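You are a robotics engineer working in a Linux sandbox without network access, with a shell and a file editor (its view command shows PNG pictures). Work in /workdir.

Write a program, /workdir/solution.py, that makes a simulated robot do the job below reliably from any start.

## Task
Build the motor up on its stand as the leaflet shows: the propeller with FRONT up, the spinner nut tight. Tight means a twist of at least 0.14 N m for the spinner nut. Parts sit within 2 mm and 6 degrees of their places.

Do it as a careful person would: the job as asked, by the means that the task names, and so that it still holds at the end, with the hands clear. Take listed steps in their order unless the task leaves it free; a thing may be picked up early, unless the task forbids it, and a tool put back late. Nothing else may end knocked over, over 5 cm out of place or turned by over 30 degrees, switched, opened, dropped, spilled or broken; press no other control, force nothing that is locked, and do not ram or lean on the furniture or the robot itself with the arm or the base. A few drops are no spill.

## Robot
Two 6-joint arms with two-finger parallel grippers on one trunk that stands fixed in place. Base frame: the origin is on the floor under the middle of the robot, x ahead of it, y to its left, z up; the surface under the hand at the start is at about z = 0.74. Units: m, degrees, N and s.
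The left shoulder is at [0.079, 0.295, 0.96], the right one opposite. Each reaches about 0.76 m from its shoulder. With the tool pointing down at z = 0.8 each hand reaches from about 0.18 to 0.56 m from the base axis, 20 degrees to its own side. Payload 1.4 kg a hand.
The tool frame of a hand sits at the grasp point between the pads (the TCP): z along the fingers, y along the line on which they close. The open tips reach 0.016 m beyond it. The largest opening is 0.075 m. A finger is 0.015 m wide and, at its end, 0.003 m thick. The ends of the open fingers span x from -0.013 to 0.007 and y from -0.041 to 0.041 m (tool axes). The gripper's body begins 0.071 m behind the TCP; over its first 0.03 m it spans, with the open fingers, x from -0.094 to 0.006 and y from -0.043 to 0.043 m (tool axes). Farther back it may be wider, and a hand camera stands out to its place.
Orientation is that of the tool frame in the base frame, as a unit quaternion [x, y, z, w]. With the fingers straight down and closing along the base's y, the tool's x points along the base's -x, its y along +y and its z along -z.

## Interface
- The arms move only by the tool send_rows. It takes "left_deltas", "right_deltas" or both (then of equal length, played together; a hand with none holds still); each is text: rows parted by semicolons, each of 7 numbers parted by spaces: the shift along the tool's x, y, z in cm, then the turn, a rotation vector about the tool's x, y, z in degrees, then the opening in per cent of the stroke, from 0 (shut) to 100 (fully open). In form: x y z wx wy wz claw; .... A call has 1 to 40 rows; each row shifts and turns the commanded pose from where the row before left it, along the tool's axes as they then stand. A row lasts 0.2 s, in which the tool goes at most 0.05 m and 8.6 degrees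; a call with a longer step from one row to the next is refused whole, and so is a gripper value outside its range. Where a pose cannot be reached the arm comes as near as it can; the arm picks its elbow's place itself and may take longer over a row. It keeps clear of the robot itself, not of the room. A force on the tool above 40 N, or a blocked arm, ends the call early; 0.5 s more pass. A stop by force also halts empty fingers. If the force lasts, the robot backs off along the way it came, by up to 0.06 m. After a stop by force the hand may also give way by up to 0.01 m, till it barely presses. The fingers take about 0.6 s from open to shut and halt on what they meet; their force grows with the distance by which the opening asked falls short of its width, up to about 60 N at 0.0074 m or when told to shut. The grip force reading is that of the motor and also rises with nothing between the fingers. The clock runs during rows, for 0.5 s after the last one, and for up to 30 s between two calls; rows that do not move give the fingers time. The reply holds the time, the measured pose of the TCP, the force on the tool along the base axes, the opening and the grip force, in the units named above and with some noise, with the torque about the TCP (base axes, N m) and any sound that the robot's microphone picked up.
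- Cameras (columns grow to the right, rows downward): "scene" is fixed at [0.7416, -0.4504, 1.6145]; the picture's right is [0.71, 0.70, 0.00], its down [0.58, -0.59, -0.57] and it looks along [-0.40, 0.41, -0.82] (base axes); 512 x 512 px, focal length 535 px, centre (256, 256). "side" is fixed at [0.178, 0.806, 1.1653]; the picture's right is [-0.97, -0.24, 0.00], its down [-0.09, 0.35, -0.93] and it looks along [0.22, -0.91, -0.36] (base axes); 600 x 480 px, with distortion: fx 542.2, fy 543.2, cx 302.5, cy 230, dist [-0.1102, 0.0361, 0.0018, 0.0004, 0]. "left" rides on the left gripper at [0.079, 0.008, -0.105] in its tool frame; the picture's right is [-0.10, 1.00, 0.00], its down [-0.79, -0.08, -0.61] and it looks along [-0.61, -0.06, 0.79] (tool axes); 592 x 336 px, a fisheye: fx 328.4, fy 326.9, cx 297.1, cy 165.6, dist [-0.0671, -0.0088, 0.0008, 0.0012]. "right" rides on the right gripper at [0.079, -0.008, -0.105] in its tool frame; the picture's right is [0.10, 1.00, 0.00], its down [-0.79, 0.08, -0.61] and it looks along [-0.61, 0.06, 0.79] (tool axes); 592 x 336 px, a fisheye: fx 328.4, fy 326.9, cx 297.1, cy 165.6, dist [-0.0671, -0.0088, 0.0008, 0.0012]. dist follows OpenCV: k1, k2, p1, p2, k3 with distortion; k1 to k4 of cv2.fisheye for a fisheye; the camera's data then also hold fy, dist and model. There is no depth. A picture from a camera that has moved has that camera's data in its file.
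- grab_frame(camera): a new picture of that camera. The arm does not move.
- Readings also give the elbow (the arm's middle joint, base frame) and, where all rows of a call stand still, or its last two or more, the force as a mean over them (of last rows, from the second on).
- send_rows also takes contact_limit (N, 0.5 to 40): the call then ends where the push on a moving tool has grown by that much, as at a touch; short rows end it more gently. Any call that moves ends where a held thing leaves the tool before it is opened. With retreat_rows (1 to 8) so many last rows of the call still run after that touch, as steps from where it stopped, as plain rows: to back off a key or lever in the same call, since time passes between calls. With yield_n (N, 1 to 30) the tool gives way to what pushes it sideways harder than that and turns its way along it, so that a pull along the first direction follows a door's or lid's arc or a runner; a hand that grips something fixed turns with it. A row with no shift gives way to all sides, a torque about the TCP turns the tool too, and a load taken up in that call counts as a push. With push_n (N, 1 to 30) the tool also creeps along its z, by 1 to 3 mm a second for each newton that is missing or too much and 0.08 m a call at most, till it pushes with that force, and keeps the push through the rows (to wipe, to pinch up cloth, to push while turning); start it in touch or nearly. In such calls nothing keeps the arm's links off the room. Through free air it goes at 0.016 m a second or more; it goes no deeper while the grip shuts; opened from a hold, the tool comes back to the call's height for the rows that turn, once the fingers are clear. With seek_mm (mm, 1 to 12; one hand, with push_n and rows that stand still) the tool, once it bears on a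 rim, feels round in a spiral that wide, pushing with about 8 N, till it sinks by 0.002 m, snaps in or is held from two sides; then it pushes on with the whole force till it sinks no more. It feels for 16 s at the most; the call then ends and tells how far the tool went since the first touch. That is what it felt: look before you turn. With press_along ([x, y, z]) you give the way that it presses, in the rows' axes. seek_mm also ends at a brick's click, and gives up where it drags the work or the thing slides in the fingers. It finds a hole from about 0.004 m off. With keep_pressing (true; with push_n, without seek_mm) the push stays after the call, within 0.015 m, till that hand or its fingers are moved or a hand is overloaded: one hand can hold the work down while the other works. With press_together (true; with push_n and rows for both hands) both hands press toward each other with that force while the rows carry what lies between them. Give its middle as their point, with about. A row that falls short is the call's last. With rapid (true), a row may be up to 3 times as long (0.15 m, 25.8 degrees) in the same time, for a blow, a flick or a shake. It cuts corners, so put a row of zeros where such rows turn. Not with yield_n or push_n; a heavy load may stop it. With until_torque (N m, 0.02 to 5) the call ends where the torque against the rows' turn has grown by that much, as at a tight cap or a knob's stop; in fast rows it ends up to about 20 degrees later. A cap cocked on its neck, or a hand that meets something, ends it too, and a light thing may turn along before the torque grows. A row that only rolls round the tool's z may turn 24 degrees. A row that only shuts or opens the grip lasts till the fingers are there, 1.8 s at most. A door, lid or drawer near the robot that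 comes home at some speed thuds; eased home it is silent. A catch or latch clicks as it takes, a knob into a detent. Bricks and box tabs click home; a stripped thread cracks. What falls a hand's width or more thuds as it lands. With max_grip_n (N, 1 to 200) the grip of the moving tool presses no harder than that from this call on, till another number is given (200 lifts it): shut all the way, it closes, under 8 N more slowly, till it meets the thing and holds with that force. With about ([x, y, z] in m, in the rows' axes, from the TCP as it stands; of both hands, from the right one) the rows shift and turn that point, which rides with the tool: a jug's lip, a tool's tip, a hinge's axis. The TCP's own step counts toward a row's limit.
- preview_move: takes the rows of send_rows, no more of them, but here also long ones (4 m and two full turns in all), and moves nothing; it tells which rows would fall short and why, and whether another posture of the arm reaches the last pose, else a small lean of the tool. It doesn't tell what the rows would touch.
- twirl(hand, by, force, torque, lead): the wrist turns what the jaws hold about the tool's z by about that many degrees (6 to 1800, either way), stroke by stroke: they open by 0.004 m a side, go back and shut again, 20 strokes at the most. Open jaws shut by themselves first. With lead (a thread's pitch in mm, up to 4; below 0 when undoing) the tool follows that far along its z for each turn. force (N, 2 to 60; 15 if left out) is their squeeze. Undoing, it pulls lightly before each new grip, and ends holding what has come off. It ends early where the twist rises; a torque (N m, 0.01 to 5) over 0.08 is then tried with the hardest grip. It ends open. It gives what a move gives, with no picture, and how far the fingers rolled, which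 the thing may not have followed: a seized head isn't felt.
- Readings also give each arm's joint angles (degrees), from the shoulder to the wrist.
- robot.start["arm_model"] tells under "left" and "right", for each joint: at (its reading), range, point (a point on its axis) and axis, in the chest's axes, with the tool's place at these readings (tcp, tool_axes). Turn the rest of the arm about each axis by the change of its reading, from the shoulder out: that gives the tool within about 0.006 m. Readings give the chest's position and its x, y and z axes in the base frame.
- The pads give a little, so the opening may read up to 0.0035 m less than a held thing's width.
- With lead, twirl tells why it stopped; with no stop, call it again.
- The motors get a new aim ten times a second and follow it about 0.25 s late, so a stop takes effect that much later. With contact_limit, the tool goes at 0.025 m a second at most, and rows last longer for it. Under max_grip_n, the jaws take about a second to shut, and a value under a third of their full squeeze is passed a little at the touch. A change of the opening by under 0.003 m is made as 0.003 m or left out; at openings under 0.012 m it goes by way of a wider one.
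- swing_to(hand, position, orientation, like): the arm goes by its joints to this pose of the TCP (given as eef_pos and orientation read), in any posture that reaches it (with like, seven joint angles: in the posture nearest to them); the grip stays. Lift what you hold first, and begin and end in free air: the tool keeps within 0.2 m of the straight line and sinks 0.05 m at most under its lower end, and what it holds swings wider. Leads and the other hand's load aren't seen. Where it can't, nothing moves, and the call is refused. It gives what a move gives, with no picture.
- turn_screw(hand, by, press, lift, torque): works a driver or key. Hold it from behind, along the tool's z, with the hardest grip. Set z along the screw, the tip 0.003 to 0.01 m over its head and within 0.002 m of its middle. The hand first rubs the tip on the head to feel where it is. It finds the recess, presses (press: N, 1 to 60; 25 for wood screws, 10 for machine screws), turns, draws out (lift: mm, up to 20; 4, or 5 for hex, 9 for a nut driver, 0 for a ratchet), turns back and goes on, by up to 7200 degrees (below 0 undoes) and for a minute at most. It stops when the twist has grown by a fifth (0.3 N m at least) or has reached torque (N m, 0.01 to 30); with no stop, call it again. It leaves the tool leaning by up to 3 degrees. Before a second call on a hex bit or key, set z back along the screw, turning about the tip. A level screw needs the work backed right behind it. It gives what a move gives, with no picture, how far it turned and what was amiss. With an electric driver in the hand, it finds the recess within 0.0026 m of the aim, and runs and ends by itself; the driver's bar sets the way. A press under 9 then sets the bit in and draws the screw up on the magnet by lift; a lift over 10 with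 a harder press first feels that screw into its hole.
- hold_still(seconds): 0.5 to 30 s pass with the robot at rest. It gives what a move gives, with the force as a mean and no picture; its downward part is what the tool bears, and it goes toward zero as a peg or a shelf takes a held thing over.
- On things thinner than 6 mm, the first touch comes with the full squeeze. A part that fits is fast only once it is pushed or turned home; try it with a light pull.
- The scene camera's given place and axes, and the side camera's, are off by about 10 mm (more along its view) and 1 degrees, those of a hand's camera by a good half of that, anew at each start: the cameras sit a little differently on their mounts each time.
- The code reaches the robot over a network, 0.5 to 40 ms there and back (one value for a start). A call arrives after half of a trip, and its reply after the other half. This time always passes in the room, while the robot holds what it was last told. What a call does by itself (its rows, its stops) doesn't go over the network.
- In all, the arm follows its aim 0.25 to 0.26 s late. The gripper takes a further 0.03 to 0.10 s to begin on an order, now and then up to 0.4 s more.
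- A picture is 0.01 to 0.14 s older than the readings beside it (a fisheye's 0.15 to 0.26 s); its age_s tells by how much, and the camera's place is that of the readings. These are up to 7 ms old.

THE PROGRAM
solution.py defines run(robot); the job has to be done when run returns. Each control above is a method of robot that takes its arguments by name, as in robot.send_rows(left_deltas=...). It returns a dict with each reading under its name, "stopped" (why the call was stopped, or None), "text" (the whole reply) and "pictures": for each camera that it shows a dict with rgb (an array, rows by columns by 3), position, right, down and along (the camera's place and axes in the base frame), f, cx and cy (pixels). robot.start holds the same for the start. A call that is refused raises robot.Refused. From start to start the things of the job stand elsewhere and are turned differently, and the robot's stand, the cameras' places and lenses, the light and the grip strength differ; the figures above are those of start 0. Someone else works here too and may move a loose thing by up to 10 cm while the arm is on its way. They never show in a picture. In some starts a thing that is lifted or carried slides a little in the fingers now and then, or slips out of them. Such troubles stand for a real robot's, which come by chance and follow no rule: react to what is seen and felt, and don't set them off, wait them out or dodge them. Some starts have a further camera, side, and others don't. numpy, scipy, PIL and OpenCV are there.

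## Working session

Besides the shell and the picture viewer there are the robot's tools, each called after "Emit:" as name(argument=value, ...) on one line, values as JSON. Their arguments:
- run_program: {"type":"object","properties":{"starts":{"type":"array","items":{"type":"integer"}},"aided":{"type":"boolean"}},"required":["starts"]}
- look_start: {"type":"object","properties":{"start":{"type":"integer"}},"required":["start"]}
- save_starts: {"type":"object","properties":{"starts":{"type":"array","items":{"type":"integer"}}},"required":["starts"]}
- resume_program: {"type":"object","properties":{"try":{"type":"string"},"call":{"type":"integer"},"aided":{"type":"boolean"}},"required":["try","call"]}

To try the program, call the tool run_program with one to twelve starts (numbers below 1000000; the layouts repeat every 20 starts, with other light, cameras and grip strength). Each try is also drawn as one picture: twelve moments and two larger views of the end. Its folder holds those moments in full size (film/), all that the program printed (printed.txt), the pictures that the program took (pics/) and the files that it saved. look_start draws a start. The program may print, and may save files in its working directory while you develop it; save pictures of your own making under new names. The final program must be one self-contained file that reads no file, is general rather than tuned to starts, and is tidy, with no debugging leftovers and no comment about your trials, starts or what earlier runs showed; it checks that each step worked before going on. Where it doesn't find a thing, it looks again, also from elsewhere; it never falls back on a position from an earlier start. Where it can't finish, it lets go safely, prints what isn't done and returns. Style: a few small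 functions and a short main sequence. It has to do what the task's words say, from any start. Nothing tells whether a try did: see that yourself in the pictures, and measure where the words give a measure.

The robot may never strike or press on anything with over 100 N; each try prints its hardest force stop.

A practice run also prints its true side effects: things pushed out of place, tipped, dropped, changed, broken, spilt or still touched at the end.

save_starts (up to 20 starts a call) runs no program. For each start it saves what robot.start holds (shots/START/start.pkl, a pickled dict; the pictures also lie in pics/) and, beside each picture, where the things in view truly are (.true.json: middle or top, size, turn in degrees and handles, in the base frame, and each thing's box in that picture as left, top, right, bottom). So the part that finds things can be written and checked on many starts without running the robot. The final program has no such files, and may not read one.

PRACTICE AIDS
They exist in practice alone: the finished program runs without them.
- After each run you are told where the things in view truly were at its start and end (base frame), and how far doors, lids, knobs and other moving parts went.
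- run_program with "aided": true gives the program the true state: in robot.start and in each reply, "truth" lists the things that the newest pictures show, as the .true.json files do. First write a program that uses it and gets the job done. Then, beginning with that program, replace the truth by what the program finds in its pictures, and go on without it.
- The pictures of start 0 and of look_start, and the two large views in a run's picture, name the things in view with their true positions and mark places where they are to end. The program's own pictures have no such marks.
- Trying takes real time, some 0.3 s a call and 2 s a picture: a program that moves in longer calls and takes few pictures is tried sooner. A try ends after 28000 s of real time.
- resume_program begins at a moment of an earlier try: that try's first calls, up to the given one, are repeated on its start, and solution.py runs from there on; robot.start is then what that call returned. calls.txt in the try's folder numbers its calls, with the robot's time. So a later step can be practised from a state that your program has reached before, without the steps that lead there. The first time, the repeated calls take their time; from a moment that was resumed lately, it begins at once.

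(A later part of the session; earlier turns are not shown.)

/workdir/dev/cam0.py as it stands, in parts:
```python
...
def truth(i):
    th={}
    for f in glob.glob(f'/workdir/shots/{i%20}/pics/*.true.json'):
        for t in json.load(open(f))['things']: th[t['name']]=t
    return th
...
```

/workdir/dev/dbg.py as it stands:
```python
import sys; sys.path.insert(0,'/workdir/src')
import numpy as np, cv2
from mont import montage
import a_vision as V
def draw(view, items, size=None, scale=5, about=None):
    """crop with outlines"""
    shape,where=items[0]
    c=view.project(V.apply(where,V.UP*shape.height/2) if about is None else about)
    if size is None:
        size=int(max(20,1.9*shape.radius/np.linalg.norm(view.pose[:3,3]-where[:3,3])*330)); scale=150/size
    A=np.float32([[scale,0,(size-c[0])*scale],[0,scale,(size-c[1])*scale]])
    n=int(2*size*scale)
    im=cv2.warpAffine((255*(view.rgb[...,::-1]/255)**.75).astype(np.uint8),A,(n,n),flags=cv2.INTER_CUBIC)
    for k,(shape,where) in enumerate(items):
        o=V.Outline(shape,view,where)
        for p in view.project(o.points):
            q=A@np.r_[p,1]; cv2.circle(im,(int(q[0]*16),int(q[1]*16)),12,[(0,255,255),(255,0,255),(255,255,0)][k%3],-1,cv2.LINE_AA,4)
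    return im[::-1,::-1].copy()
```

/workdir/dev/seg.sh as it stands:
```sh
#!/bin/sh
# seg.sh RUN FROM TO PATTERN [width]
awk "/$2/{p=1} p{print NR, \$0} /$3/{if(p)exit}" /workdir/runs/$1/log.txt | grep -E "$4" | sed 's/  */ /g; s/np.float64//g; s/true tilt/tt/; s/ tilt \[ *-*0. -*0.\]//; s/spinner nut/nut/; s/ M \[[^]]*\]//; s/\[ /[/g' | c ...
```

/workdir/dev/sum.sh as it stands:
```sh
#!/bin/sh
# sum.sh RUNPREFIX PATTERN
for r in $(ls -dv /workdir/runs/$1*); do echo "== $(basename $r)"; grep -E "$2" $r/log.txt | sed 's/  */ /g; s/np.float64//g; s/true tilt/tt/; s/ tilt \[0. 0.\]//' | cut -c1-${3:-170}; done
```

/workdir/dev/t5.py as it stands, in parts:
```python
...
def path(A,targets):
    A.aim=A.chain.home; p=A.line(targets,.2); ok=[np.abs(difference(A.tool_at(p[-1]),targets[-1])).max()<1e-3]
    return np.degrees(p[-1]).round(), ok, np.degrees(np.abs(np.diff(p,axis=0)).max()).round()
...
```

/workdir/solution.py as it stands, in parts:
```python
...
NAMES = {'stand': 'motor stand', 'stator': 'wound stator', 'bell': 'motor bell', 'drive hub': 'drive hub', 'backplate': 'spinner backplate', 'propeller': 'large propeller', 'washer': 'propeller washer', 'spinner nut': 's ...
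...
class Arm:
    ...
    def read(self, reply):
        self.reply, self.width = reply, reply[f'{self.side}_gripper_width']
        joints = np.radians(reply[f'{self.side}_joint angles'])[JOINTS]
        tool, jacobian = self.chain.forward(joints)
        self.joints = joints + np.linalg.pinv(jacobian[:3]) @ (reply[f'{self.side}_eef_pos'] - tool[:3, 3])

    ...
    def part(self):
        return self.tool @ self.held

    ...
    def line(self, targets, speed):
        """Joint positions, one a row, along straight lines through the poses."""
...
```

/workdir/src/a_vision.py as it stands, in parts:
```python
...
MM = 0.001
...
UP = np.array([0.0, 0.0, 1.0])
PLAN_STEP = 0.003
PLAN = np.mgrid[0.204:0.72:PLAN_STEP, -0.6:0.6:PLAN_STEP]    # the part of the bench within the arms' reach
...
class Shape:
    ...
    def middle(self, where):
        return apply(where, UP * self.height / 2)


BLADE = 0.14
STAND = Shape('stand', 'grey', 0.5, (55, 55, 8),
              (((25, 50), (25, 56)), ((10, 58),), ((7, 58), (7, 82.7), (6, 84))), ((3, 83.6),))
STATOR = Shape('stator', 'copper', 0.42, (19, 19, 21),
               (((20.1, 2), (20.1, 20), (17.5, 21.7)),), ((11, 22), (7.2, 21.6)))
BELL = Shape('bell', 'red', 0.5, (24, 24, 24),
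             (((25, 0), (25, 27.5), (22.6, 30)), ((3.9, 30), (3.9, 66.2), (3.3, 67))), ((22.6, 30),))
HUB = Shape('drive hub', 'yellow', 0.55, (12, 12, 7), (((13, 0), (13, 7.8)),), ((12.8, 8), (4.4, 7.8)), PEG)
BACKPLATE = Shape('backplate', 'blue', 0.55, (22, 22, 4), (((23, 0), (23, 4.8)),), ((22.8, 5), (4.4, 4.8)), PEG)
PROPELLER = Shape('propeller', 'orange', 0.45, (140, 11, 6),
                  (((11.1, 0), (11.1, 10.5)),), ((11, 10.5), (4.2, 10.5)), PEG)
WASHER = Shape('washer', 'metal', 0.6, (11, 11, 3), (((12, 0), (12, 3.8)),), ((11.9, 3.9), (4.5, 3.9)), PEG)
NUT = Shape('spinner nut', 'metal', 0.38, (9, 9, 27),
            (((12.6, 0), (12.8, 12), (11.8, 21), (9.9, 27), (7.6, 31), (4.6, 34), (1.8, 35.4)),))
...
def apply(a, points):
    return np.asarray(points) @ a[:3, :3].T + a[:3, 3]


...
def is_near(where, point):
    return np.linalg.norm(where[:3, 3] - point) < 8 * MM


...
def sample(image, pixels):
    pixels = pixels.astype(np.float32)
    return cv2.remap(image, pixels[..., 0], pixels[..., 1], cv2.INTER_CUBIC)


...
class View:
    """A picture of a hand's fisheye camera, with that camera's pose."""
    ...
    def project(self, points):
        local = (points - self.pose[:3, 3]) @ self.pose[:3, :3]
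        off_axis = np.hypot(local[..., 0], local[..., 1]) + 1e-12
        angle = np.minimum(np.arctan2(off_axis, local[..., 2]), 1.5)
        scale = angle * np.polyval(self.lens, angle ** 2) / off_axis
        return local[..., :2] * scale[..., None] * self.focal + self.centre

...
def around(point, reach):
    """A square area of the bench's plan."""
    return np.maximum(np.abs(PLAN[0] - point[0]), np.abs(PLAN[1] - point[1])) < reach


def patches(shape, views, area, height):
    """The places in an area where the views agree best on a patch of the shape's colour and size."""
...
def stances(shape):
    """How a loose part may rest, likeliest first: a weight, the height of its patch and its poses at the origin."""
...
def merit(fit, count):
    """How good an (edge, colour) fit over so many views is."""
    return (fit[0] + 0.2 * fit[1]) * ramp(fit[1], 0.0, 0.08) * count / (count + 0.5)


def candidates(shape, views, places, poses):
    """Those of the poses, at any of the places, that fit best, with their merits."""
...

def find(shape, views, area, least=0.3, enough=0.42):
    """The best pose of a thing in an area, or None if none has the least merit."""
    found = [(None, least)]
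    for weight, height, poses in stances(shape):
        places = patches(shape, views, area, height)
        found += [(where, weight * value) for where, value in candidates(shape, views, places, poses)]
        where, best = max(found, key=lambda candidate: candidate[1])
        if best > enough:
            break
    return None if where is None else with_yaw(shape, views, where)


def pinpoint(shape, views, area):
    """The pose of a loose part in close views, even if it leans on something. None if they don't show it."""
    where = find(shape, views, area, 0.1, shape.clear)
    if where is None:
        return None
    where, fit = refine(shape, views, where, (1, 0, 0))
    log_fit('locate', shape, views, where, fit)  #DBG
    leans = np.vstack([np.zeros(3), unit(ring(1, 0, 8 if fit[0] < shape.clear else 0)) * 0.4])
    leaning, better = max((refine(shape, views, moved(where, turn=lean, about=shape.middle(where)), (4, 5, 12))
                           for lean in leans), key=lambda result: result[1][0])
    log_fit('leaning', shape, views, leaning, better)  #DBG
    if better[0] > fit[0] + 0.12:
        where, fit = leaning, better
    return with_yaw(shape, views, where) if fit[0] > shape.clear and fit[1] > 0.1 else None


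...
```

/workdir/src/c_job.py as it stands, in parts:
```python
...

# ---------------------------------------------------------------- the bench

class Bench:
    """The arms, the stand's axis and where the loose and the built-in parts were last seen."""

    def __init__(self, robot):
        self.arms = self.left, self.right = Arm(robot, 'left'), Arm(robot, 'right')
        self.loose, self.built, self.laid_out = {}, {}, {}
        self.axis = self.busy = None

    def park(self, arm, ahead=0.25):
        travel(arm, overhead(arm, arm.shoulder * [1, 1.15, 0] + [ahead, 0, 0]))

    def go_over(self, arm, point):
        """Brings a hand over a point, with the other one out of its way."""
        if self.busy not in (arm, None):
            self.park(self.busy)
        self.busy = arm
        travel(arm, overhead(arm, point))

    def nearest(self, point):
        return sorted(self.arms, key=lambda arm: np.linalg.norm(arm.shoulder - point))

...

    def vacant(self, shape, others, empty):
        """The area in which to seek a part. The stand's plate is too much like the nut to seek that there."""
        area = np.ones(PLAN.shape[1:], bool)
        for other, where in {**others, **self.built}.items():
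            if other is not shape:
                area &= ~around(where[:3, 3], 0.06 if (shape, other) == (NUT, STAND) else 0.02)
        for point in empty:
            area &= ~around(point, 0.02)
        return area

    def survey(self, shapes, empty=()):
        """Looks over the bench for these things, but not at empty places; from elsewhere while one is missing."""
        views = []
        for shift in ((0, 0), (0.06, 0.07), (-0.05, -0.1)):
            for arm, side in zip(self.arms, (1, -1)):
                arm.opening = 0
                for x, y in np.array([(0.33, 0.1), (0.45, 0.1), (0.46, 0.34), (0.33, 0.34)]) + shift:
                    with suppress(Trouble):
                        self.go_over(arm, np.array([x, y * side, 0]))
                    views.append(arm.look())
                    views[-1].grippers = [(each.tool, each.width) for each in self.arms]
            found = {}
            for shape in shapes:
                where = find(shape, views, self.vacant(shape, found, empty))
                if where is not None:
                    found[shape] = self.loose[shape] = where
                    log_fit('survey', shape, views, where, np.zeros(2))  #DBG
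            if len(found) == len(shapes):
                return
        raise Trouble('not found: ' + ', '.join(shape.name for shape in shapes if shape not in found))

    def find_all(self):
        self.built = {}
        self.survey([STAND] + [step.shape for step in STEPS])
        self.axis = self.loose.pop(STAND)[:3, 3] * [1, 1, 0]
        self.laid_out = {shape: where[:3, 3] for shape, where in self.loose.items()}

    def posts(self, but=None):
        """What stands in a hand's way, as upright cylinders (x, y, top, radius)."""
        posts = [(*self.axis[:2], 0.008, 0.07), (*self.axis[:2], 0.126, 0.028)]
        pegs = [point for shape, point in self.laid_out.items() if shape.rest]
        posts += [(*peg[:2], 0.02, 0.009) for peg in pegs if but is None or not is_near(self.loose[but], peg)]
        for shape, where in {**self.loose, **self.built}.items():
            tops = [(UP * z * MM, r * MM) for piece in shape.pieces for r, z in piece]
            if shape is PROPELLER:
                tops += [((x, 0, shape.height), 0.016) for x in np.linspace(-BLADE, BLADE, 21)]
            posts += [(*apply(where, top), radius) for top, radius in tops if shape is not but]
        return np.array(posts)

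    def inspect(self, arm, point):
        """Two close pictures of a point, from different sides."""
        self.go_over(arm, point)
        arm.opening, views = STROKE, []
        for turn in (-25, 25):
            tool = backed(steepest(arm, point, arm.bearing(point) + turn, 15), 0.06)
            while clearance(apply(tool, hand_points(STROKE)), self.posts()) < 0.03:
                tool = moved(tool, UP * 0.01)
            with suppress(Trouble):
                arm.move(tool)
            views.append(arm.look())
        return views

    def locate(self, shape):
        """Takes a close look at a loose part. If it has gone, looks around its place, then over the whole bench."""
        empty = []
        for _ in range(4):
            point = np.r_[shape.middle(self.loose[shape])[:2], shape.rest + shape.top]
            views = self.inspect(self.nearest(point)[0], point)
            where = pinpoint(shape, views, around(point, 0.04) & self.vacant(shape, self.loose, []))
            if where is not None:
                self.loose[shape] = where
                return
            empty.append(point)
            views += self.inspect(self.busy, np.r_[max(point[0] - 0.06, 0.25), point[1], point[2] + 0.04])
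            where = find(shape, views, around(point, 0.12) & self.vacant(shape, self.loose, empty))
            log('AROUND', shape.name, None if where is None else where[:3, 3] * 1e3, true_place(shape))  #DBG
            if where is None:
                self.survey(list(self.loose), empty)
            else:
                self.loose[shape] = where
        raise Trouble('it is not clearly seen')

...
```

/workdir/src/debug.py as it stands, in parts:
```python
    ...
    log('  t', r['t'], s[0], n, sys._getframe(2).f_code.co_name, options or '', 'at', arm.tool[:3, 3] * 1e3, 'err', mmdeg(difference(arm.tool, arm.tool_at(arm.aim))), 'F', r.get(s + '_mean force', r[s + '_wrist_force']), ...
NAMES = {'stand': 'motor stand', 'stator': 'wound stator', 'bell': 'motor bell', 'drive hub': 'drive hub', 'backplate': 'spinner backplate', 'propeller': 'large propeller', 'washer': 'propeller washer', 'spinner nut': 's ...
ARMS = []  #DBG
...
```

```bash
cd /workdir; cat /tmp/p6.txt; dev/sum.sh 024 "TEST|AROUND|TROUBLE|GRIP (stator|bell|spinner)|FIT (locate|leaning|ready|carried) (stator|bell|spinner)" 200 | sed 's/spinner nut/nut/; s/ yaw.*//; s/array//; s/FIT //' | awk '/TEST/{p=1} /==/{p=0;print} p' | cut -c1-125
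```

```text
022_start0 nut 0.61 false 0.00 [] x0 360 27s
022_start1 nut 0.59 false 0.32 [284, 290, 0] x0 460 30s
022_start10 nut 0.52 false 0.00 [] x0 360 29s
022_start11 nut 0.43 false 0.35 [280, 359, 0] x0 460 28s
022_start12 bell ERR 29 nut 0.59 false 0.00 [] x0 360 88s
022_start14 nut 0.53 false 0.00 [] x0 360 28s
022_start16 spinner nut ERR 627 nut 0.38 false 0.46 [322, -217, 12] x0 360 33s
022_start19 nut 0.56 false 0.31 [236, 161, 0] x0 410 32s
022_start2 nut 0.59 false 0.00 [] x0 360 36s
022_start3 nut 0.60 false 0.38 [235, 211, 0] x0 410 24s
022_start5 nut 0.59 false 0.00 [] x0 360 25s
022_start7 nut 0.55 false 0.00 [] x0 360 33s
023_start20 nut 0.58 false 0.00 [] x0 360 26s
023_start24 nut 0.59 false 0.00 [] x0 360 32s
023_start28 nut 0.57 false 0.33 [602, -11, 0] x0 360 40s
023_start31 nut 0.51 false 0.39 [220, 56, 0] x0 460 28s
023_start36 nut 0.38 false 0.37 [324, -213, 5] x0 360 36s
023_start39 nut 0.60 false 0.00 [] x0 410 27s
== 024_start43
TEST stator edge [554.97 319.65] [584. 319.65 3. ]
TROUBLE test edge (([0.55, 0.32, 0. ]), 0, -179.0)
 locate stator [22, 23] [587.1 319.9 0. ] fit [0.2 0.16] ERR [-2.9 -1.1 12. ] tt 27
 leaning stator [22, 23] [585. 320.6 -2.5] tilt [25. -0.] fit [0.48 0.26] ERR [-5. -0.4 9.5] tt 27
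GRIP stator left 19.259 0.384 0.639 room 0.041
 ready stator [24] [584.6 321. -2.5] tilt [25. -0.] fit [0.37 0.29] ERR [-5.4 -0. 9.5] tt 27
TROUBLE stopped in row 6 (left hand): the held thing left the tool; the commanded pose is now the measured one (([ 0.59, 0.32
AROUND stator None (([ 0.59, 0.14, -0.02]), 90, -97.0)
 locate stator [42, 43] [ 501.3 -329.3 25.6] tilt [-49. 5.] fit [0.7 0.63] ERR [ -91.7 -473.3 41.6] tt 90
 leaning stator [42, 43] [ 504.8 -329.5 19.8] tilt [-49. 5.] fit [0.72 0.58] ERR [ -88.2 -473.5 35.8] tt 90
TROUBLE no hand can get at it (([ 0.59, 0.14, -0.02]), 90, -97.0)
 locate stator [48, 49] [ 501. -331.2 25.8] tilt [-49. 5.] fit [0.68 0.62] ERR [ -92. -475.2 41.8] tt 90
 leaning stator [48, 49] [ 491.8 -338.7 39.8] tilt [-49. 2.] fit [0.73 0.76] ERR [-101.2 -482.7 55.8] tt 90
TROUBLE no hand can get at it (([ 0.59, 0.14, -0.02]), 90, -97.0)
 locate stator [54, 55] [ 501.5 -366.4 25.6] tilt [-49. -4.] fit [0.7 0.64] ERR [ -91.5 -510.4 41.6] tt 90
 leaning stator [54, 55] [ 494.2 -346.6 36.1] tilt [-50. -1.] fit [0.72 0.71] ERR [ -98.8 -490.6 52.1] tt 90
TROUBLE no hand can get at it (([ 0.59, 0.14, -0.02]), 90, -97.0)
 locate stator [60, 61] [ 501.3 -328.1 25.7] tilt [-49. 6.] fit [0.7 0.62] ERR [ -91.7 -472.1 41.7] tt 90
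 leaning stator [60, 61] [ 506.9 -326.2 16.8] tilt [-49. 6.] fit [0.72 0.57] ERR [ -86.1 -470.2 32.8] tt 90
TROUBLE no hand can get at it (([ 0.59, 0.14, -0.02]), 90, -97.0)
TROUBLE the stator could not be seated
== 024_start50
TEST stator table [441.92 237.76] [552.1 237.76 -8. ]
TROUBLE test table (([0.44, 0.24, 0. ]), 0, -54.0)
AROUND stator [551.31 241.96 -12. ] (([ 0.55, 0.24, -0.01]), 0, -51.0)
 locate stator [26, 27] [551.6 242.2 -12. ] fit [0.57 0.56] ERR [-0.4 0.2 0. ] tt 0
 leaning stator [26, 27] [551.9 241.9 -12.8] tilt [1. 0.] fit [0.58 0.56] ERR [-0.1 -0.1 -0.8] tt 0
GRIP stator left 15.0 -8.354 -8.354 room 0.085
 ready stator [28] [551.5 241.9 -12. ] fit [0.62 0.49] ERR [-0.5 -0.1 0. ] tt 0
 carried stator [30] [359.7 102.7 103.3] tilt [ 0. -1.] fit [0.66 0.26] ERR [-0.3 0.7 0.3] tt 1
 locate bell [34, 35] [324.2 421.5 0. ] fit [0.82 0.72] ERR [0.2 0.5 0. ] tt 0
 leaning bell [34, 35] [324.2 421.6 -0.7] tilt [ 0. -0.] fit [0.83 0.72] ERR [ 0.2 0.6 -0.7] tt 0
GRIP bell left 15.0 52.746 22.746 room 0.03
 ready bell [36] [324. 421.4 0. ] fit [0.78 0.66] ERR [0. 0.4 0. ] tt 0
TEST bell table [323.91 421.52] [323.91 537. -8. ]
TROUBLE test table (([0.32, 0.42, 0. ]), 0, -132.0)
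AROUND bell [318.67 530.36 0. ] (([ 0.33, 0.54, -0.01]), 0, -133.0)
 locate bell [44, 45] [326.7 537.7 -12. ] fit [0.81 0.7 ] ERR [-0.3 -0.3 0. ] tt 0
 leaning bell [44, 45] [326.8 538. -12.7] tilt [ 0. -0.] fit [0.82 0.7 ] ERR [-0.2 -0. -0.7] tt 0
GRIP bell left 15.0 55.816 40.816 room 0.038
 ready bell [46] [326.6 537.5 -12. ] fit [0.79 0.67] ERR [-0.4 -0.5 0. ] tt 0
 carried bell [48] [357. 105.1 98.2] tilt [ 1. -1.] fit [0.69 0.65] ERR [-1. 1.1 1.2] tt 1
 locate nut [84, 85] [434.9 430.2 0. ] fit [0.61 0.35] ERR [-0.1 0.2 0. ] tt 0
 leaning nut [84, 85] [435.2 430.2 -0.7] tilt [ 0. -0.] fit [0.61 0.35] ERR [ 0.2 0.2 -0.7] tt 0
GRIP nut left 15.0 17.67 17.67 room 0.074
 ready nut [86] [434.8 430.1 0. ] fit [0.63 0.4 ] ERR [-0.2 0.1 0. ] tt 0
TEST nut tip [435.22 428.93] [455.22 398.93 10. ]
TROUBLE test tip (([0.44, 0.43, 0. ]), 0, -90.0)
 locate nut [90, 91] [450.9 428.8 0. ] fit [0.38 0.7 ] ERR [ 5.9 -3.2 6. ] tt 99
 leaning nut [90, 91] [451.3 438.2 -1. ] tilt [ 2. -27.] fit [0.52 0.8 ] ERR [6.3 6.2 5. ] tt 99
GRIP nut left 43.651 92.142 18.047 room 0.101
 ready nut [92] [453.4 438.7 -1. ] tilt [ 2. -27.] fit [0.24 0.15] ERR [8.4 6.7 5. ] tt 99
TROUBLE it has moved (([ 0.45, 0.43, -0.01]), 99, -119.0)
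 locate nut [95, 96] [451.9 429.1 0. ] fit [0.35 0.75] ERR [ 6.9 -2.9 6. ] tt 99
 leaning nut [95, 96] [440.8 435.7 0.8] tilt [ 25. -19.] fit [0.51 0.69] ERR [-4.2 3.7 6.8] tt 99
GRIP nut left 18.667 -42.888 18.196 room 0.135
 ready nut [97] [440.8 435.4 0.8] tilt [ 25. -19.] fit [0.52 0.69] ERR [-4.2 3.4 6.8] tt 99
 carried nut [99] [359.3 104.5 142.3] tilt [ 0. -1.] fit [0.24 0.22] ERR [ 3.3 -2.5 7.3] tt 137
 carried nut [100] [444.1 433.5 30.8] tilt [ 25. -19.] fit [0.37 0.86] ERR [-1.9 1.5 0.8] tt 105
TROUBLE it sits askew in the fingers (([0.45, 0.43, 0.03]), 105, -137.0)
 locate nut [103, 104] [457.8 420.6 16.4] tilt [-40. 39.] fit [0.7 0.77] ERR [ 12.8 -12.4 22.4] tt 99
 leaning nut [103, 104] [458.4 420.8 15.6] tilt [-40. 39.] fit [0.69 0.77] ERR [ 13.4 -12.2 21.6] tt 99
GRIP nut left 44.0 -44.757 15.39 room 0.117
 ready nut [105] [457.5 420.7 16.4] tilt [-40. 39.] fit [0.56 0.64] ERR [ 12.5 -12.3 22.4] tt 99
 locate nut [110, 111] [436. 428.6 0. ] fit [0.62 0.34] ERR [-0. 0.6 0. ] tt 0
 leaning nut [110, 111] [436.3 428.7 -0.9] tilt [ 0. -0.] fit [0.63 0.34] ERR [ 0.3 0.7 -0.9] tt 0
GRIP nut left 15.0 17.398 17.398 room 0.073
 ready nut [112] [436. 428.4 0. ] fit [0.68 0.39] ERR [-0. 0.4 0. ] tt 0
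 carried nut [114] [360.8 101.9 144.2] tilt [ 0. -0.] fit [ 0.71 -0.12] ERR [-0.2 -0.1 -0.8] tt 1
== 024_start56
TEST stator table [259.95 357.23] [259.95 482.1 -8. ]
TROUBLE test table (([0.26, 0.36, 0. ]), 0, 119.0)
AROUND stator [256.41 474.76 0. ] (([ 0.26, 0.48, -0.01]), 0, 119.0)
 locate stator [26, 27] [260.3 482.2 -12. ] fit [0.55 0.53] ERR [-0.7 0.2 0. ] tt 0
 leaning stator [26, 27] [259. 481.8 -11.7] tilt [3. 1.] fit [0.58 0.53] ERR [-2. -0.2 0.3] tt 0
GRIP stator left 15.0 84.92 39.92 room 0.006
 ready stator [28] [260.7 481.6 -12. ] fit [0.6 0.45] ERR [-0.3 -0.4 0. ] tt 0
 carried stator [30] [358.6 54.2 101.6] tilt [ 1. -1.] fit [0.57 0.13] ERR [-0.4 1.2 1.6] tt 1
 locate bell [35, 36] [407.3 311.2 0. ] fit [0.8 0.66] ERR [0.3 0.2 0. ] tt 0
 leaning bell [35, 36] [407.6 311.2 -0.5] tilt [-0. -0.] fit [0.81 0.66] ERR [ 0.6 0.2 -0.5] tt 0
GRIP bell left 15.0 -0.552 -0.552 room 0.031
 ready bell [37] [407.3 311.2 0. ] fit [0.79 0.62] ERR [0.3 0.2 0. ] tt 0
TEST bell edge [407.28 310.96] [534. 310.96 3. ]
TROUBLE test edge (([0.41, 0.31, 0. ]), 0, 50.0)
AROUND bell [536.98 310.17 0. ] (([ 0.55, 0.31, -0.02]), 24, 52.0)
 locate bell [45, 46] [539.6 309.5 0. ] fit [0.32 0.65] ERR [-8.4 0.5 16. ] tt 24
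 leaning bell [45, 46] [535.5 309.4 -3.1] tilt [24. 0.] fit [0.75 0.67] ERR [-12.5 0.4 12.9] tt 24
GRIP bell left 5.745 -0.588 -0.62 room 0.074
 ready bell [47] [535.3 309.4 -3.1] tilt [24. 0.] fit [0.78 0.6 ] ERR [-12.7 0.4 12.9] tt 24
 carried bell [49] [354.5 57.3 100.9] tilt [ 1. -1.] fit [0.76 0.49] ERR [ 0.5 0.3 -0.1] tt 1
 locate nut [85, 86] [421.2 401. 0. ] fit [0.54 0.3 ] ERR [ 0.2 -0. 0. ] tt 0
 leaning nut [85, 86] [421.7 401. -0.6] tilt [-1. 0.] fit [0.56 0.3 ] ERR [ 0.7 0. -0.6] tt 0
GRIP nut left 15.0 13.422 13.422 room 0.085
 ready nut [87] [420.9 401.1 0. ] fit [0.69 0.33] ERR [-0.1 0.1 0. ] tt 0
TEST nut table [420.94 401.05] [420.94 474.8 -8. ]
TROUBLE test table (([0.42, 0.4 , 0. ]), 0, 47.0)
AROUND nut [421.14 478.57 -12. ] (([ 0.42, 0.48, -0.01]), 0, 48.0)
 locate nut [95, 96] [421.4 478.5 -12. ] fit [0.59 0.25] ERR [0.4 0.5 0. ] tt 0
 leaning nut [95, 96] [421.9 478.1 -11.8] tilt [-3. 2.] fit [0.61 0.25] ERR [0.9 0.1 0.2] tt 0
GRIP nut left 15.0 24.373 24.373 room 0.091
 ready nut [97] [421.2 478.6 -12. ] fit [0.58 0.38] ERR [0.2 0.6 0. ] tt 0
 carried nut [99] [358.7 50.9 143.7] tilt [ 0. -1.] fit [0.65 0.18] ERR [-0.3 0.9 -0.3] tt 1
```

```bash
cd /workdir && dev/seg.sh 024_start43 "TROUBLE test edge" "AROUND" " t |held|TROUBLE" 175 | tail -18; OMP_NUM_THREADS=1 python3 dev/fits.py 024_start43 22-29
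```

```text
146 t 186.0 l 3 grip at [575.57 321.28 175.83] err [0.1 0.2 -0.1 0.01 -0.01 0.02] F [-3.29, 0.04, -0.08] w 0.0 33.3 
147 TROUBLE stopped in row 6 (left hand): the held thing left the tool; the commanded pose is now the measured one (array([0.59, 0.32, -0.01]), 27, -179.0)
148 t 188.8 l 11 wiggle at [573.75 321.31 163.96] err [-1.69 0.02 -11.81 -0.01 1.31 0.01] F [5.13, -0.02, 0.83] w 0.0 33.8 
149 t 190.1 l 3 grip at [573.75 321.1 163.96] err [-1.69 -0.18 -11.81 0.07 1.31 -0.01] F [3.63, -0.21, 0.71] w 15.8 0.0 
150 t 191.5 l 4 move at [567.78 320.88 183.79] err [-2.97 -0.21 -8.71 0.17 1.41 0.02] F [7.22, 0.37, 0.73] w 15.8 0.1 
151 t 192.7 l 3 move at [565.78 320.88 180.72] err [-2. 0.01 -4.67 0.02 0.99 -0. ] F [-3.58, 0.05, -0.31] w 15.8 0.0 
152 t 196.2 l 14 move at [402.41 -47.01 201.43] err [-3.84 -1.35 -3.49 -0.04 0.81 -0.32] F [-5.72, 5.82, -2.85] w 15.8 0.0 
153 t 198.1 l 7 move at [402.52 -30.24 180.8 ] err [-1.49 1.99 -2.87 0.19 0.48 0.08] F [-6.44, 5.16, -2.09] w 74.9 0.1 
156 t 201.0 l 11 move at [391.38 -43.45 181.2 ] err [-1.44 -0.06 -2.47 -0. 0.77 -0.01] F [-2.98, 3.78, -1.29] w 74.9 0.1 
161 t 204.1 l 9 move at [405.58 -46.2 199.37] err [-0.67 -0.54 -5.55 0.22 1.01 0.35] F [3.27, -4.09, 1.07] w 74.9 0.0 
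162 t 206.1 l 7 move at [403.36 -31.25 180.94] err [-0.66 0.97 -2.73 0.01 0.61 0.12] F [-2.19, 1.5, -0.47] w 74.9 0.0 
165 t 208.9 l 11 move at [391.94 -44.55 179.89] err [-0.89 -1.17 -3.77 -0.08 0.42 -0.12] F [-1.83, 2.75, -0.65] w 74.9 0.1 
170 t 214.0 l 19 move at [580.45 325.39 200.53] err [-1.76 4.59 -3.83 -0. 0.55 0.3 ] F [-7.99, 0.06, -2.59] w 74.9 0.0 
171 t 216.2 l 8 move at [569.42 330.6 93.32] err [-2.88 2.01 -2.05 -0.04 0.23 -0.14] F [-5.98, -0.7, -0.82] w 74.9 0.1 
174 t 219.0 l 11 move at [572.48 312.29 90.91] err [-0.01 -0.49 -4.46 -0.1 0.24 -0.05] F [-1.49, 0.54, 0.28] w 74.9 0.0 
177 t 227.4 l 10 move at [524.13 321.55 194.05] err [-2.04 0.71 -11.67 -0.18 1.66 -0.34] F [-1.94, -0.56, -2.09] w 74.9 0.0 
178 t 229.3 l 7 move at [512.88 327.94 132.27] err [0.58 -0.62 -3.1 0.15 0.4 0.2 ] F [4.8, 0.6, 0.9] w 74.9 0.1 
181 t 232.2 l 11 move at [511.17 313.92 133.87] err [-1.33 1.16 -1.5 -0.02 0.33 -0.11] F [-6.21, 1.03, -1.17] w 74.9 0.1 
```

View /workdir/view/a.png

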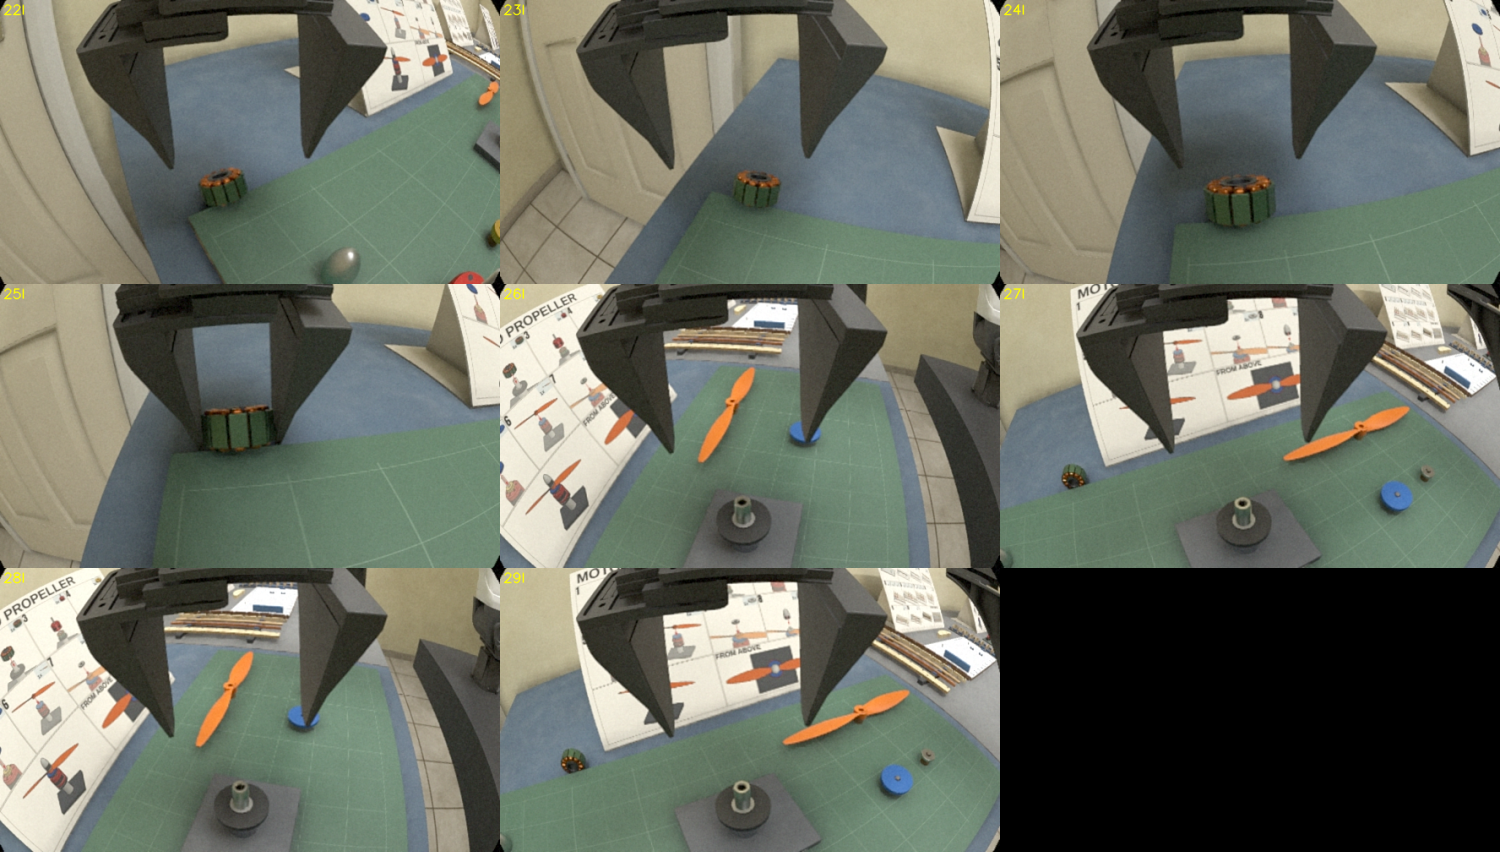

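```bash
cd /workdir && for f in $(grep -l "held thing left" runs/0[12]*/log.txt); do echo "== $f"; grep -v "view\|grid\|FIT\|STOPPED\|TROUBLE\|PREVIEW" $f | grep -B3 "held thing left" | sed 's/  */ /g; s/ M \[[^]]*\]//; s/err \[[^]]*\]//' | cut -c1-150; done 2>/dev/null | head -60
```

```text
== runs/010_start0/log.txt
 t 247.1 r 3 grip {'max_grip_n': 30} at [ 445.03 -283.34 35.99]  F [-3.17, -0.16, 19.27] w 20.7 27.3 
 truth [ 446. -285. 6.] 2 -93.0
held [ 4.82 -0.12 29.04]
 t 249.6 r 8 move at [ 447.39 -286.48 44.84]  F [-0.2, -1.32, 0.11] w 0.0 0.1 ['stopped in row 8 (right hand): the held thing left the tool; the comma
== runs/017_start4/log.txt
 t 762.6 l 3 move at [361.78 2.49 136.48]  F [-4.48, 2.09, -0.25] w 24.6 34.2 
 t 764.5 l 4 move at [362.18 2.17 136.62]  F [-4.26, 1.6, -0.29] w 24.6 34.9 
 t 765.9 l 4 move at [362.15 1.95 136.66]  F [-7.6, 3.7, 0.0] w 24.6 34.8 
 t 768.1 l 4 move at [360.04 3.27 137.38]  F [-4.88, 3.03, 0.08] w 24.6 34.5 ['stopped in row 4 (right hand): the held thing left the tool; the comman
== runs/022_start2/log.txt
 t 148.9 l 11 wiggle at [494.78 157.27 26.1 ]  F [-3.56, 1.75, -0.45] w 75.0 0.1 
 t 150.9 l 3 grip {'max_grip_n': 50} at [495.18 156.77 26.21]  F [-2.11, 1.03, -0.07] w 49.5 49.9 
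held [ 3.96 0.35 25.94] 49.5
 t 153.9 l 6 move at [495.17 156.75 57.34]  F [0.19, -0.14, -1.3] w 6.5 45.7 ['stopped in row 6 (left hand): the held thing left the tool; the command
== runs/022_start7/log.txt
 t 173.7 l 3 grip {'max_grip_n': 50} at [476.57 212.27 26.16]  F [0.49, -0.19, -0.12] w 49.3 50.7 
held [ 4.23 -0.05 26.27] 49.3
 t 175.8 l 6 move at [472.93 213.91 51.74]  F [0.02, -0.74, -3.72] w 49.3 51.1 
 t 177.2 l 21 move at [474.13 213.86 163.11]  F [-1.4, -0.3, -1.6] w 0.0 36.8 ['stopped in row 5 (left hand): the held thing left the tool; the comman
== runs/023_start24/log.txt
 t 1054.2 l 12 wiggle at [361.5 -0.73 153.24]  F [2.06, -2.67, -0.28] w 24.8 51.8 ['stops so far: 1, the hardest at 40 N']
ENTER spinner nut [-0.27 0.25 5.66]
 t 1056.0 l 6 move at [362.53 -1.21 181.84]  F [-3.66, 3.09, -2.01] w 24.8 51.6 ['stops so far: 1, the hardest at 40 N']
 t 1060.5 l 20 move at [430.37 331.6 60.77]  F [0.02, 0.06, 1.39] w 0.0 36.6 ['stops so far: 1, the hardest at 40 N', 'stopped in row 20 (left hand): 
== runs/023_start36/log.txt
 t 615.8 r 11 wiggle at [ 324.15 -213.56 19.1 ]  F [0.5, 0.45, 3.82] w 47.5 0.1 
 t 618.5 r 11 wiggle at [ 323.94 -212.55 18.71]  F [-0.7, -0.05, 4.07] w 47.5 0.0 
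 t 619.7 r 3 grip {'max_grip_n': 50} at [ 323.65 -213.96 18.08]  F [-0.56, -0.49, 4.09] w 14.7 50.0 
 t 621.7 r 11 wiggle at [ 326.26 -207.88 17.89]  F [-0.8, 0.4, 0.3] w 0.0 42.7 ['stopped in row 9 (right hand): the held thing left the tool; the comm
== runs/023_start39/log.txt
 t 259.1 l 3 grip {'max_grip_n': 50} at [436.96 136.68 25.59]  F [-0.87, 0.02, 0.81] w 49.3 48.9 
held [ 5.63 0. 25.68] 49.3
 t 261.2 l 6 move at [433.6 138.27 49.89]  F [-0.81, 0.58, -4.03] w 49.3 49.6 
 t 262.9 l 17 move at [434.64 138.41 180.11]  F [1.3, -0.7, -0.9] w 5.0 0.1 ['stopped in row 5 (left hand): the held thing left the tool; the commande
== runs/024_start43/log.txt
 t 181.2 l 3 grip {'max_grip_n': 50} at [582.48 320.8 16.33]  F [0.53, 0.17, -0.16] w 40.3 50.0 
held [ 4.05 0. 18.42] 40.3
 t 183.0 l 6 move at [575.77 321.51 36.74]  F [-1.39, 0.1, -3.91] w 40.3 50.0 
 t 184.9 l 23 move at [575.47 321.08 175.93]  F [-3.4, 0.2, -0.6] w 0.0 33.8 ['stopped in row 6 (left hand): the held thing left the tool; the command
```

```bash
cd /workdir && python3 - <<'E'
p='src/a_vision.py'; s=open(p).read()
s=s.replace('''def find(shape, views, area, least=0.3, enough=0.42):
    """The best pose of a thing in an area, or None if none has the least merit."""
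    found = [(None, least)]
    for weight, height, poses in stances(shape):
        places = patches(shape, views, area, height)
        found += [(where, weight * value) for where, value in candidates(shape, views, places, poses)]
        where, best''','''def find(shape, views, area, least=0.3, enough=np.inf):
    """The best pose of a thing in an area, or None if none has the least merit."""
    found = [(None, least)]
    for weight, height, poses in stances(shape):
        for where, value in candidates(shape, views, patches(shape, views, area, height), poses):
            if area[around(shape.middle(where), PLAN_STEP)].any():
                found.append((where, weight * value))
        where, best''')
s=s.replace("where = find(shape, views, area, 0.1, shape.clear)","where = find(shape, views, area, least=0.1)")
open(p,'w').write(s)

p='src/c_job.py'; s=open(p).read()
a=s.index("    def vacant("); b=s.index("    def survey(")
s=s[:a]+s[b:]
s=s.replace('''# ---------------------------------------------------------------- the bench

''','''# ---------------------------------------------------------------- the bench

def cylinders(shape, where):
    """A thing as upright cylinders (x, y, top, radius)."""
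    tops = [(UP * z * MM, r * MM) for piece in shape.pieces for r, z in piece]
    if shape is PROPELLER:
        tops += [((x, 0, shape.height), 0.016) for x in np.linspace(-BLADE, BLADE, 21)]
    if shape is STAND:
        tops += [(UP * 0.008, 0.07), (UP * 0.126, 0.028)]
    return [(*apply(where, top), radius) for top, radius in tops]


def vacant(shape, things, empty=()):
    """The area in which to seek a part. The stand's plate is too much like the nut to seek that there."""
    taken = [around(point, 0.02) for point in empty]
    for other, where in things.items():
        reach = 0.06 if (shape, other) == (NUT, STAND) else 0.02
        taken += [around(point, reach) for point in cylinders(other, where) if other is not shape]
    return ~np.any([np.zeros(PLAN.shape[1:]), *taken], axis=0)


''')
s=s.replace("""            found = {}
            for shape in shapes:
                where = find(shape, views, self.vacant(shape, found, empty))
""","""            found = {}
            for shape in sorted(shapes, key=lambda shape: -shape.patch[0]):
                where = find(shape, views, vacant(shape, found | self.built, empty), enough=0.35)
""")
a=s.index("    def posts("); b=s.index("    def inspect(")
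s=s[:a]+'''    def posts(self, but=None):
        """What stands in a hand's way, as upright cylinders (x, y, top, radius)."""
        pegs = [point for shape, point in self.laid_out.items() if shape.rest]
        posts = [(*peg[:2], 0.02, 0.009) for peg in pegs if but is None or not is_near(self.loose[but], peg)]
        for shape, where in (self.loose | self.built).items():
            posts += cylinders(shape, where) if shape is not but else []
        return np.array(posts)

'''+s[b:]
s=s.replace("""        self.axis = self.loose.pop(STAND)[:3, 3] * [1, 1, 0]
""","""        self.built[STAND] = self.loose.pop(STAND)
        self.axis = self.built[STAND][:3, 3] * [1, 1, 0]
""")
s=s.replace("self.vacant(shape, self.loose, []))","vacant(shape, self.loose | self.built))").replace("self.vacant(shape, self.loose, empty))","vacant(shape, self.loose | self.built, empty))")
open(p,'w').write(s)
E
python3 --version; dev/build.sh c_job.py; cat > dev/p7.py <<'E'
"""offline replay of surveys + pinpoints with the built solution"""
import sys,time,pickle,glob; sys.path.insert(0,'/workdir')
import solution as S
from solution import *
SH={s.name:s for s in (STAND,STATOR,BELL,HUB,BACKPLATE,PROPELLER,WASHER,NUT)}
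def load(run):
    K,F=pickle.load(open(f'/workdir/runs/{run}/views.pkl','rb')); vs=[]
    for i,k in enumerate(K):
        v=View.__new__(View); v.__dict__.update(k); v.rgb=(v.rgb if v.rgb.ndim==3 else cv2.imdecode(v.rgb,1)).astype(np.float32); v.index=i; vs.append(v)
    return vs,F
S.log_fit=lambda *a:None
def err(sh,w,v,off):
    T=v.truth[NAMES[sh.name]]; tp=np.r_[np.array(T['centre'][:2])+off,T['centre'][2]-.752]
    return ((apply(w,UP*sh.top/2)-tp)*1e3).round().astype(int), T['tilt']
tl=lambda w:round(np.degrees(np.arccos(w[2,2].clip(-1,1))))
if __name__=='__main__':
  mode=sys.argv[1]
  for spec in sys.argv[2:]:
    run,_,first=spec.partition(':'); vs,F=load(run); first=int(first or 4)
    stand=[w for t,n,i,w,f in F if n=='stand'][0]; off=stand[:2,3]-vs[11].truth['motor stand']['centre'][:2]
    if mode=='survey':
        found={}; line=[]; t0=time.time(); views=vs[first:first+8]
        for sh in sorted(SH.values(),key=lambda s:-s.patch[0]):
            if sh is not STAND and views[-1].truth[NAMES[sh.name]]['foot_top_z'][0]>.79: continue
            w=stand if first>4 and sh is STAND else find(sh,views,vacant(sh,found),enough=.35)
            if w is None: line.append(sh.name+' NONE'); continue
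            found[sh]=w; e,tt=err(sh,w,views[-1],off)
            if np.abs(e).max()>4 or tt>5: line.append(f'{sh.name} {e} tilt {tl(w)}/{tt}')
        print(spec,*line,f'{time.time()-t0:.0f}s',flush=True)
    else:
        for tag,name,idx,w,f in F:
            if tag!='locate' or mode not in name: continue
            sh=SH[name]; views=[vs[i] for i in idx]; L={}; A=[]
            S.log_fit=lambda t,s,v,w,f: (L.__setitem__(t,(w,f)),t=='find' and A.append((round(merit(f,len(v)),2),tl(w)>40,round(sh.middle(w)[2]*1e3))))
            t0=time.time(); r=pinpoint(sh,views,around(w[:3,3],.04)&vacant(sh,{STAND:stand}))
            B={}
            for m,l,z in A: B[l,z]=max(B.get((l,z),0),m)
            print(run[:3]+run[9:],idx[0],'None' if r is None else (*err(sh,r,views[-1],off),tl(r)),' '.join(f"{'L' if l else 'U'}{z}:{m}" for (l,z),m in B.items()),*[L[k][1].round(2) for k in ('locate','leaning') if k in L],f'{time.time()-t0:.0f}s',flush=True)
E
export OMP_NUM_THREADS=1; (python3 dev/p7.py survey 022_start12 022_start16 023_start36 024_start43:34 023_start20:116 > /tmp/a.txt 2>&1 &) ; python3 dev/p7.py nut $(cd runs; ls -d 022_start1? 023_start2[48] 023_start3[19] 024_start5?) | sed 's/array//; s/  */ /g'; sleep 60; cat /tmp/a.txt
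```

```text
Python 3.13.15
02210 61 (([ 0, -1, 0]), 0, 0) U18:0.55 L13:0.4 L1:0.36 [0.61 0.4 ] [0.46 0.46] 4s
02210 69 None 4s
02210 79 (([ 6, -7, -11]), 99, 97) L13:0.4 L1:0.4 [0.41 0.43] [0.46 0.43] 6s
02210 89 (([ 1, -1, 1]), 99, 93) U18:0.59 U6:0.43 L13:0.72 L1:0.5 [0.71 0.89] [0.71 0.89] 5s
02210 98 None 4s
02210 108 (([-82, -53, -25]), 99, 34) U18:0.33 U6:0.3 L13:0.39 L1:0.51 U1:0.57 [0.51 0.81] [0.59 0.79] 4s
02210 114 (([-81, -55, -27]), 99, 37) L13:0.33 L1:0.41 [0.36 0.62] [0.55 0.73] 6s
02211 79 (([-1, 0, 0]), 0, 0) U18:0.48 L13:0.33 L1:0.34 [0.54 0.34] [0.54 0.34] 4s
02212 61 (([0, 0, 0]), 0, 0) U18:0.46 L13:0.3 [0.52 0.3 ] [0.53 0.3 ] 4s
02212 69 None 5s
02212 87 (([0, 1, 0]), 0, 0) U18:0.53 U6:0.3 L13:0.38 L1:0.31 [0.6 0.36] [0.6 0.36] 6s
02214 71 (([0, 0, 0]), 0, 0) U18:0.47 L13:0.33 L1:0.31 [0.53 0.28] [0.54 0.28] 6s
02214 79 None 6s
02214 89 (([0, 0, 0]), 0, 0) U18:0.43 L13:0.34 [0.47 0.33] [0.29 0.39] 5s
02216 60 (([-1, 0, 0]), 0, 0) U18:0.53 L13:0.37 L1:0.34 [0.6 0.3] [0.6 0.3] 6s
02219 61 (([0, 0, 0]), 0, 0) U18:0.46 L13:0.33 L1:0.32 [0.51 0.32] [0.52 0.31] 5s
02324 115 (([0, 0, 0]), 0, 0) U18:0.41 [0.45 0.28] [0.46 0.28] 4s
02324 122 (([0, 0, 0]), 0, 0) U18:0.39 [0.43 0.28] [0.44 0.28] 5s
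02324 142 (([0, 1, 0]), 0, 0) U18:0.41 [0.46 0.29] [0.46 0.29] 4s
02328 100 (([-1, 0, 0]), 0, 0) U18:0.48 L13:0.32 L1:0.35 [0.53 0.38] [0.39 0.43] 6s
02328 107 (([-1, 0, 0]), 0, 0) U18:0.46 L13:0.31 L1:0.31 [0.5 0.35] [0.37 0.41] 5s
02331 107 (([0, 0, 0]), 0, 0) U18:0.51 L13:0.37 L1:0.37 [0.57 0.32] [0.58 0.32] 6s
02331 114 (([0, 0, 0]), 0, 0) U18:0.49 L13:0.35 L1:0.33 [0.55 0.32] [0.55 0.32] 5s
02339 115 (([0, 0, 0]), 0, 0) U18:0.47 L13:0.31 L1:0.31 [0.52 0.28] [0.54 0.29] 7s
02339 122 (([0, 0, 0]), 0, 0) U18:0.45 L1:0.31 [0.5 0.29] [0.52 0.29] 6s
02339 141 None 6s
02339 151 (([-264, -55, -83]), 0, 101) U6:0.37 L13:0.37 L1:0.52 [0.54 0.61] [0.43 0.56] 4s
02339 155 None L13:0.35 L1:0.4 [0.38 0.53] [0.4 0.52] 9s
02339 159 (([-264, -55, -83]), 0, 101) U6:0.38 L13:0.42 L1:0.45 [0.56 0.59] [0.63 0.61] 3s
02450 84 (([0, 0, 0]), 0, 0) U18:0.54 L13:0.4 L1:0.36 [0.61 0.35] [0.61 0.35] 4s
02450 90 (([0, 0, 1]), 99, 98) U18:0.41 U6:0.36 L13:0.73 L1:0.54 [0.76 0.78] [0.77 0.78] 4s
02450 95 (([-1, -1, 1]), 99, 99) U18:0.4 U6:0.31 L13:0.69 L1:0.51 [0.71 0.77] [0.71 0.78] 4s
02450 103 (([ 0, -1, 1]), 99, 102) U18:0.33 L13:0.68 L1:0.47 [0.7 0.77] [0.69 0.77] 5s
02450 110 (([0, 0, 0]), 0, 0) U18:0.55 L13:0.37 L1:0.37 [0.62 0.34] [0.63 0.34] 4s
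02456 85 (([0, 0, 0]), 0, 0) U18:0.48 L13:0.32 L1:0.33 [0.54 0.3 ] [0.56 0.3 ] 5s
02456 95 (([0, 0, 0]), 0, 0) U6:0.51 L13:0.38 L1:0.4 [0.59 0.25] [0.61 0.25] 5s
022_start12 bell [-2 -8  4] tilt 0/24 39s
022_start16 38s
023_start36 39s
024_start43:34 stator [1 0 0] tilt 89/90 64s
```

```bash
cd /workdir && cat /tmp/a.txt | tail -1; cat > dev/p8.py <<'E'
import sys; sys.path.insert(0,'/workdir/dev')
from p7 import *
def flat(views,point):
    points=np.dstack([*np.mgrid[-15:15:61j,-15:15:61j]*MM+point[:2,None,None],np.zeros((61,61))])
    a,b=(ndimage.gaussian_laplace(sample(v.rgb[...,0],v.project(points)),2).ravel() for v in views)
    return np.corrcoef(a,b)[0,1]
for run in sys.argv[1:]:
    vs,F=load(run); stand=[w for t,n,i,w,f in F if n=='stand'][0]; off=stand[:2,3]-vs[11].truth['motor stand']['centre'][:2]
    print(run,[(name[-3:],idx[0],'T' if np.abs(err(SH[name],w,vs[idx[-1]],off)[0]).max()<20 else 'F',round(float(flat([vs[i] for i in idx],SH[name].middle(w))),2)) for tag,name,idx,w,f in F if tag=='locate' and 'nut' in name])
E
OMP_NUM_THREADS=1 python3 dev/p8.py 023_start39 022_start10 024_start50 024_start56 023_start24 023_start20 | tr -d "'"; grep -n "FIT find" runs/023_start20/log.txt | tail -12 | cut -c1-120
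```

```text
024_start43:34 stator [1 0 0] tilt 89/90 64s
023_start39 [(nut, 115, T, 0.28), (nut, 122, T, 0.23), (nut, 141, F, 0.07), (nut, 151, F, 0.76), (nut, 155, F, 0.96), (nut, 159, F, 0.52)]
022_start10 [(nut, 61, T, 0.31), (nut, 69, F, 0.07), (nut, 79, T, -0.02), (nut, 89, T, -0.1), (nut, 98, F, 0.01), (nut, 108, F, 0.25), (nut, 114, F, 0.27)]
024_start50 [(nut, 84, T, 0.25), (nut, 90, T, 0.04), (nut, 95, T, -0.01), (nut, 103, T, -0.39), (nut, 110, T, 0.08)]
024_start56 [(nut, 85, T, 0.25), (nut, 95, T, 0.07)]
023_start24 [(nut, 115, T, 0.12), (nut, 122, T, 0.06), (nut, 142, T, 0.11)]
023_start20 [(nut, 90, T, 0.16), (nut, 97, T, 0.09), (nut, 114, F, 0.05), (nut, 142, F, -0.04), (nut, 160, F, -0.07), (nut, 188, F, -0.08)]
37: FIT find stand [4, 5, 8, 11] [360.3 -50.    0. ] tilt [0. 0.] fit [0.68 0.68] ERR [0.3 0.  0. ] true tilt 0 yaw -90.
38: FIT find stator [7, 8, 9] [395.5 349.7   0. ] tilt [0. 0.] fit [0.56 0.38] ERR [-0.5 -0.3  0. ] true tilt 0 yaw -24.
39: FIT find bell [4, 5, 6, 7, 9] [512.1 217.2   0. ] tilt [0. 0.] fit [0.75 0.79] ERR [0.1 0.2 0. ] true tilt 0 yaw -13
40: FIT find drive hub [4, 7, 8, 9] [320.2 140.2  12. ] tilt [0. 0.] fit [0.77 0.99] ERR [ 0.2  0.2 -0. ] true tilt 0 ya
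41: FIT find drive hub [7, 8, 9] [320.2 152.2   0. ] tilt [0. 0.] fit [0.43 0.62] ERR [  0.2  12.2 -12. ] true tilt 0 ya
42: FIT find backplate [4, 5, 11] [ 320.  -240.1   12. ] tilt [0. 0.] fit [0.81 1.  ] ERR [-0.  -0.1 -0. ] true tilt 0 y
43: FIT find backplate [4, 5, 11] [ 320.1 -256.5    0. ] tilt [0. 0.] fit [0.54 0.74] ERR [  0.1 -16.5 -12. ] true tilt 
44: FIT find propeller [4, 5, 8, 10, 11] [ 445.3 -284.8   12. ] tilt [0. 0.] fit [0.39 0.58] ERR [ 0.3  0.2 -0. ] true t
45: FIT find washer [4, 5, 11] [ 320. -320.   12.] tilt [0. 0.] fit [0.54 0.85] ERR [-0.  0. -0.] true tilt 0 yaw -90.0
46: FIT find washer [4, 5, 10, 11] [ 468.7 -567.6    0. ] tilt [0. 0.] fit [0.31 0.19] ERR [ 148.7 -247.6  -12. ] true t
47: FIT find spinner nut [4, 7, 8, 9] [435.4 280.3   0. ] tilt [0. 0.] fit [0.57 0.39] ERR [0.4 0.3 0. ] true tilt 0 yaw
891: FIT find spinner nut [144, 145, 148, 151, 152, 156] [322.3 -90.1   0. ] tilt [0. 0.] fit [0.27 0.33] ERR [-66.7  71
```

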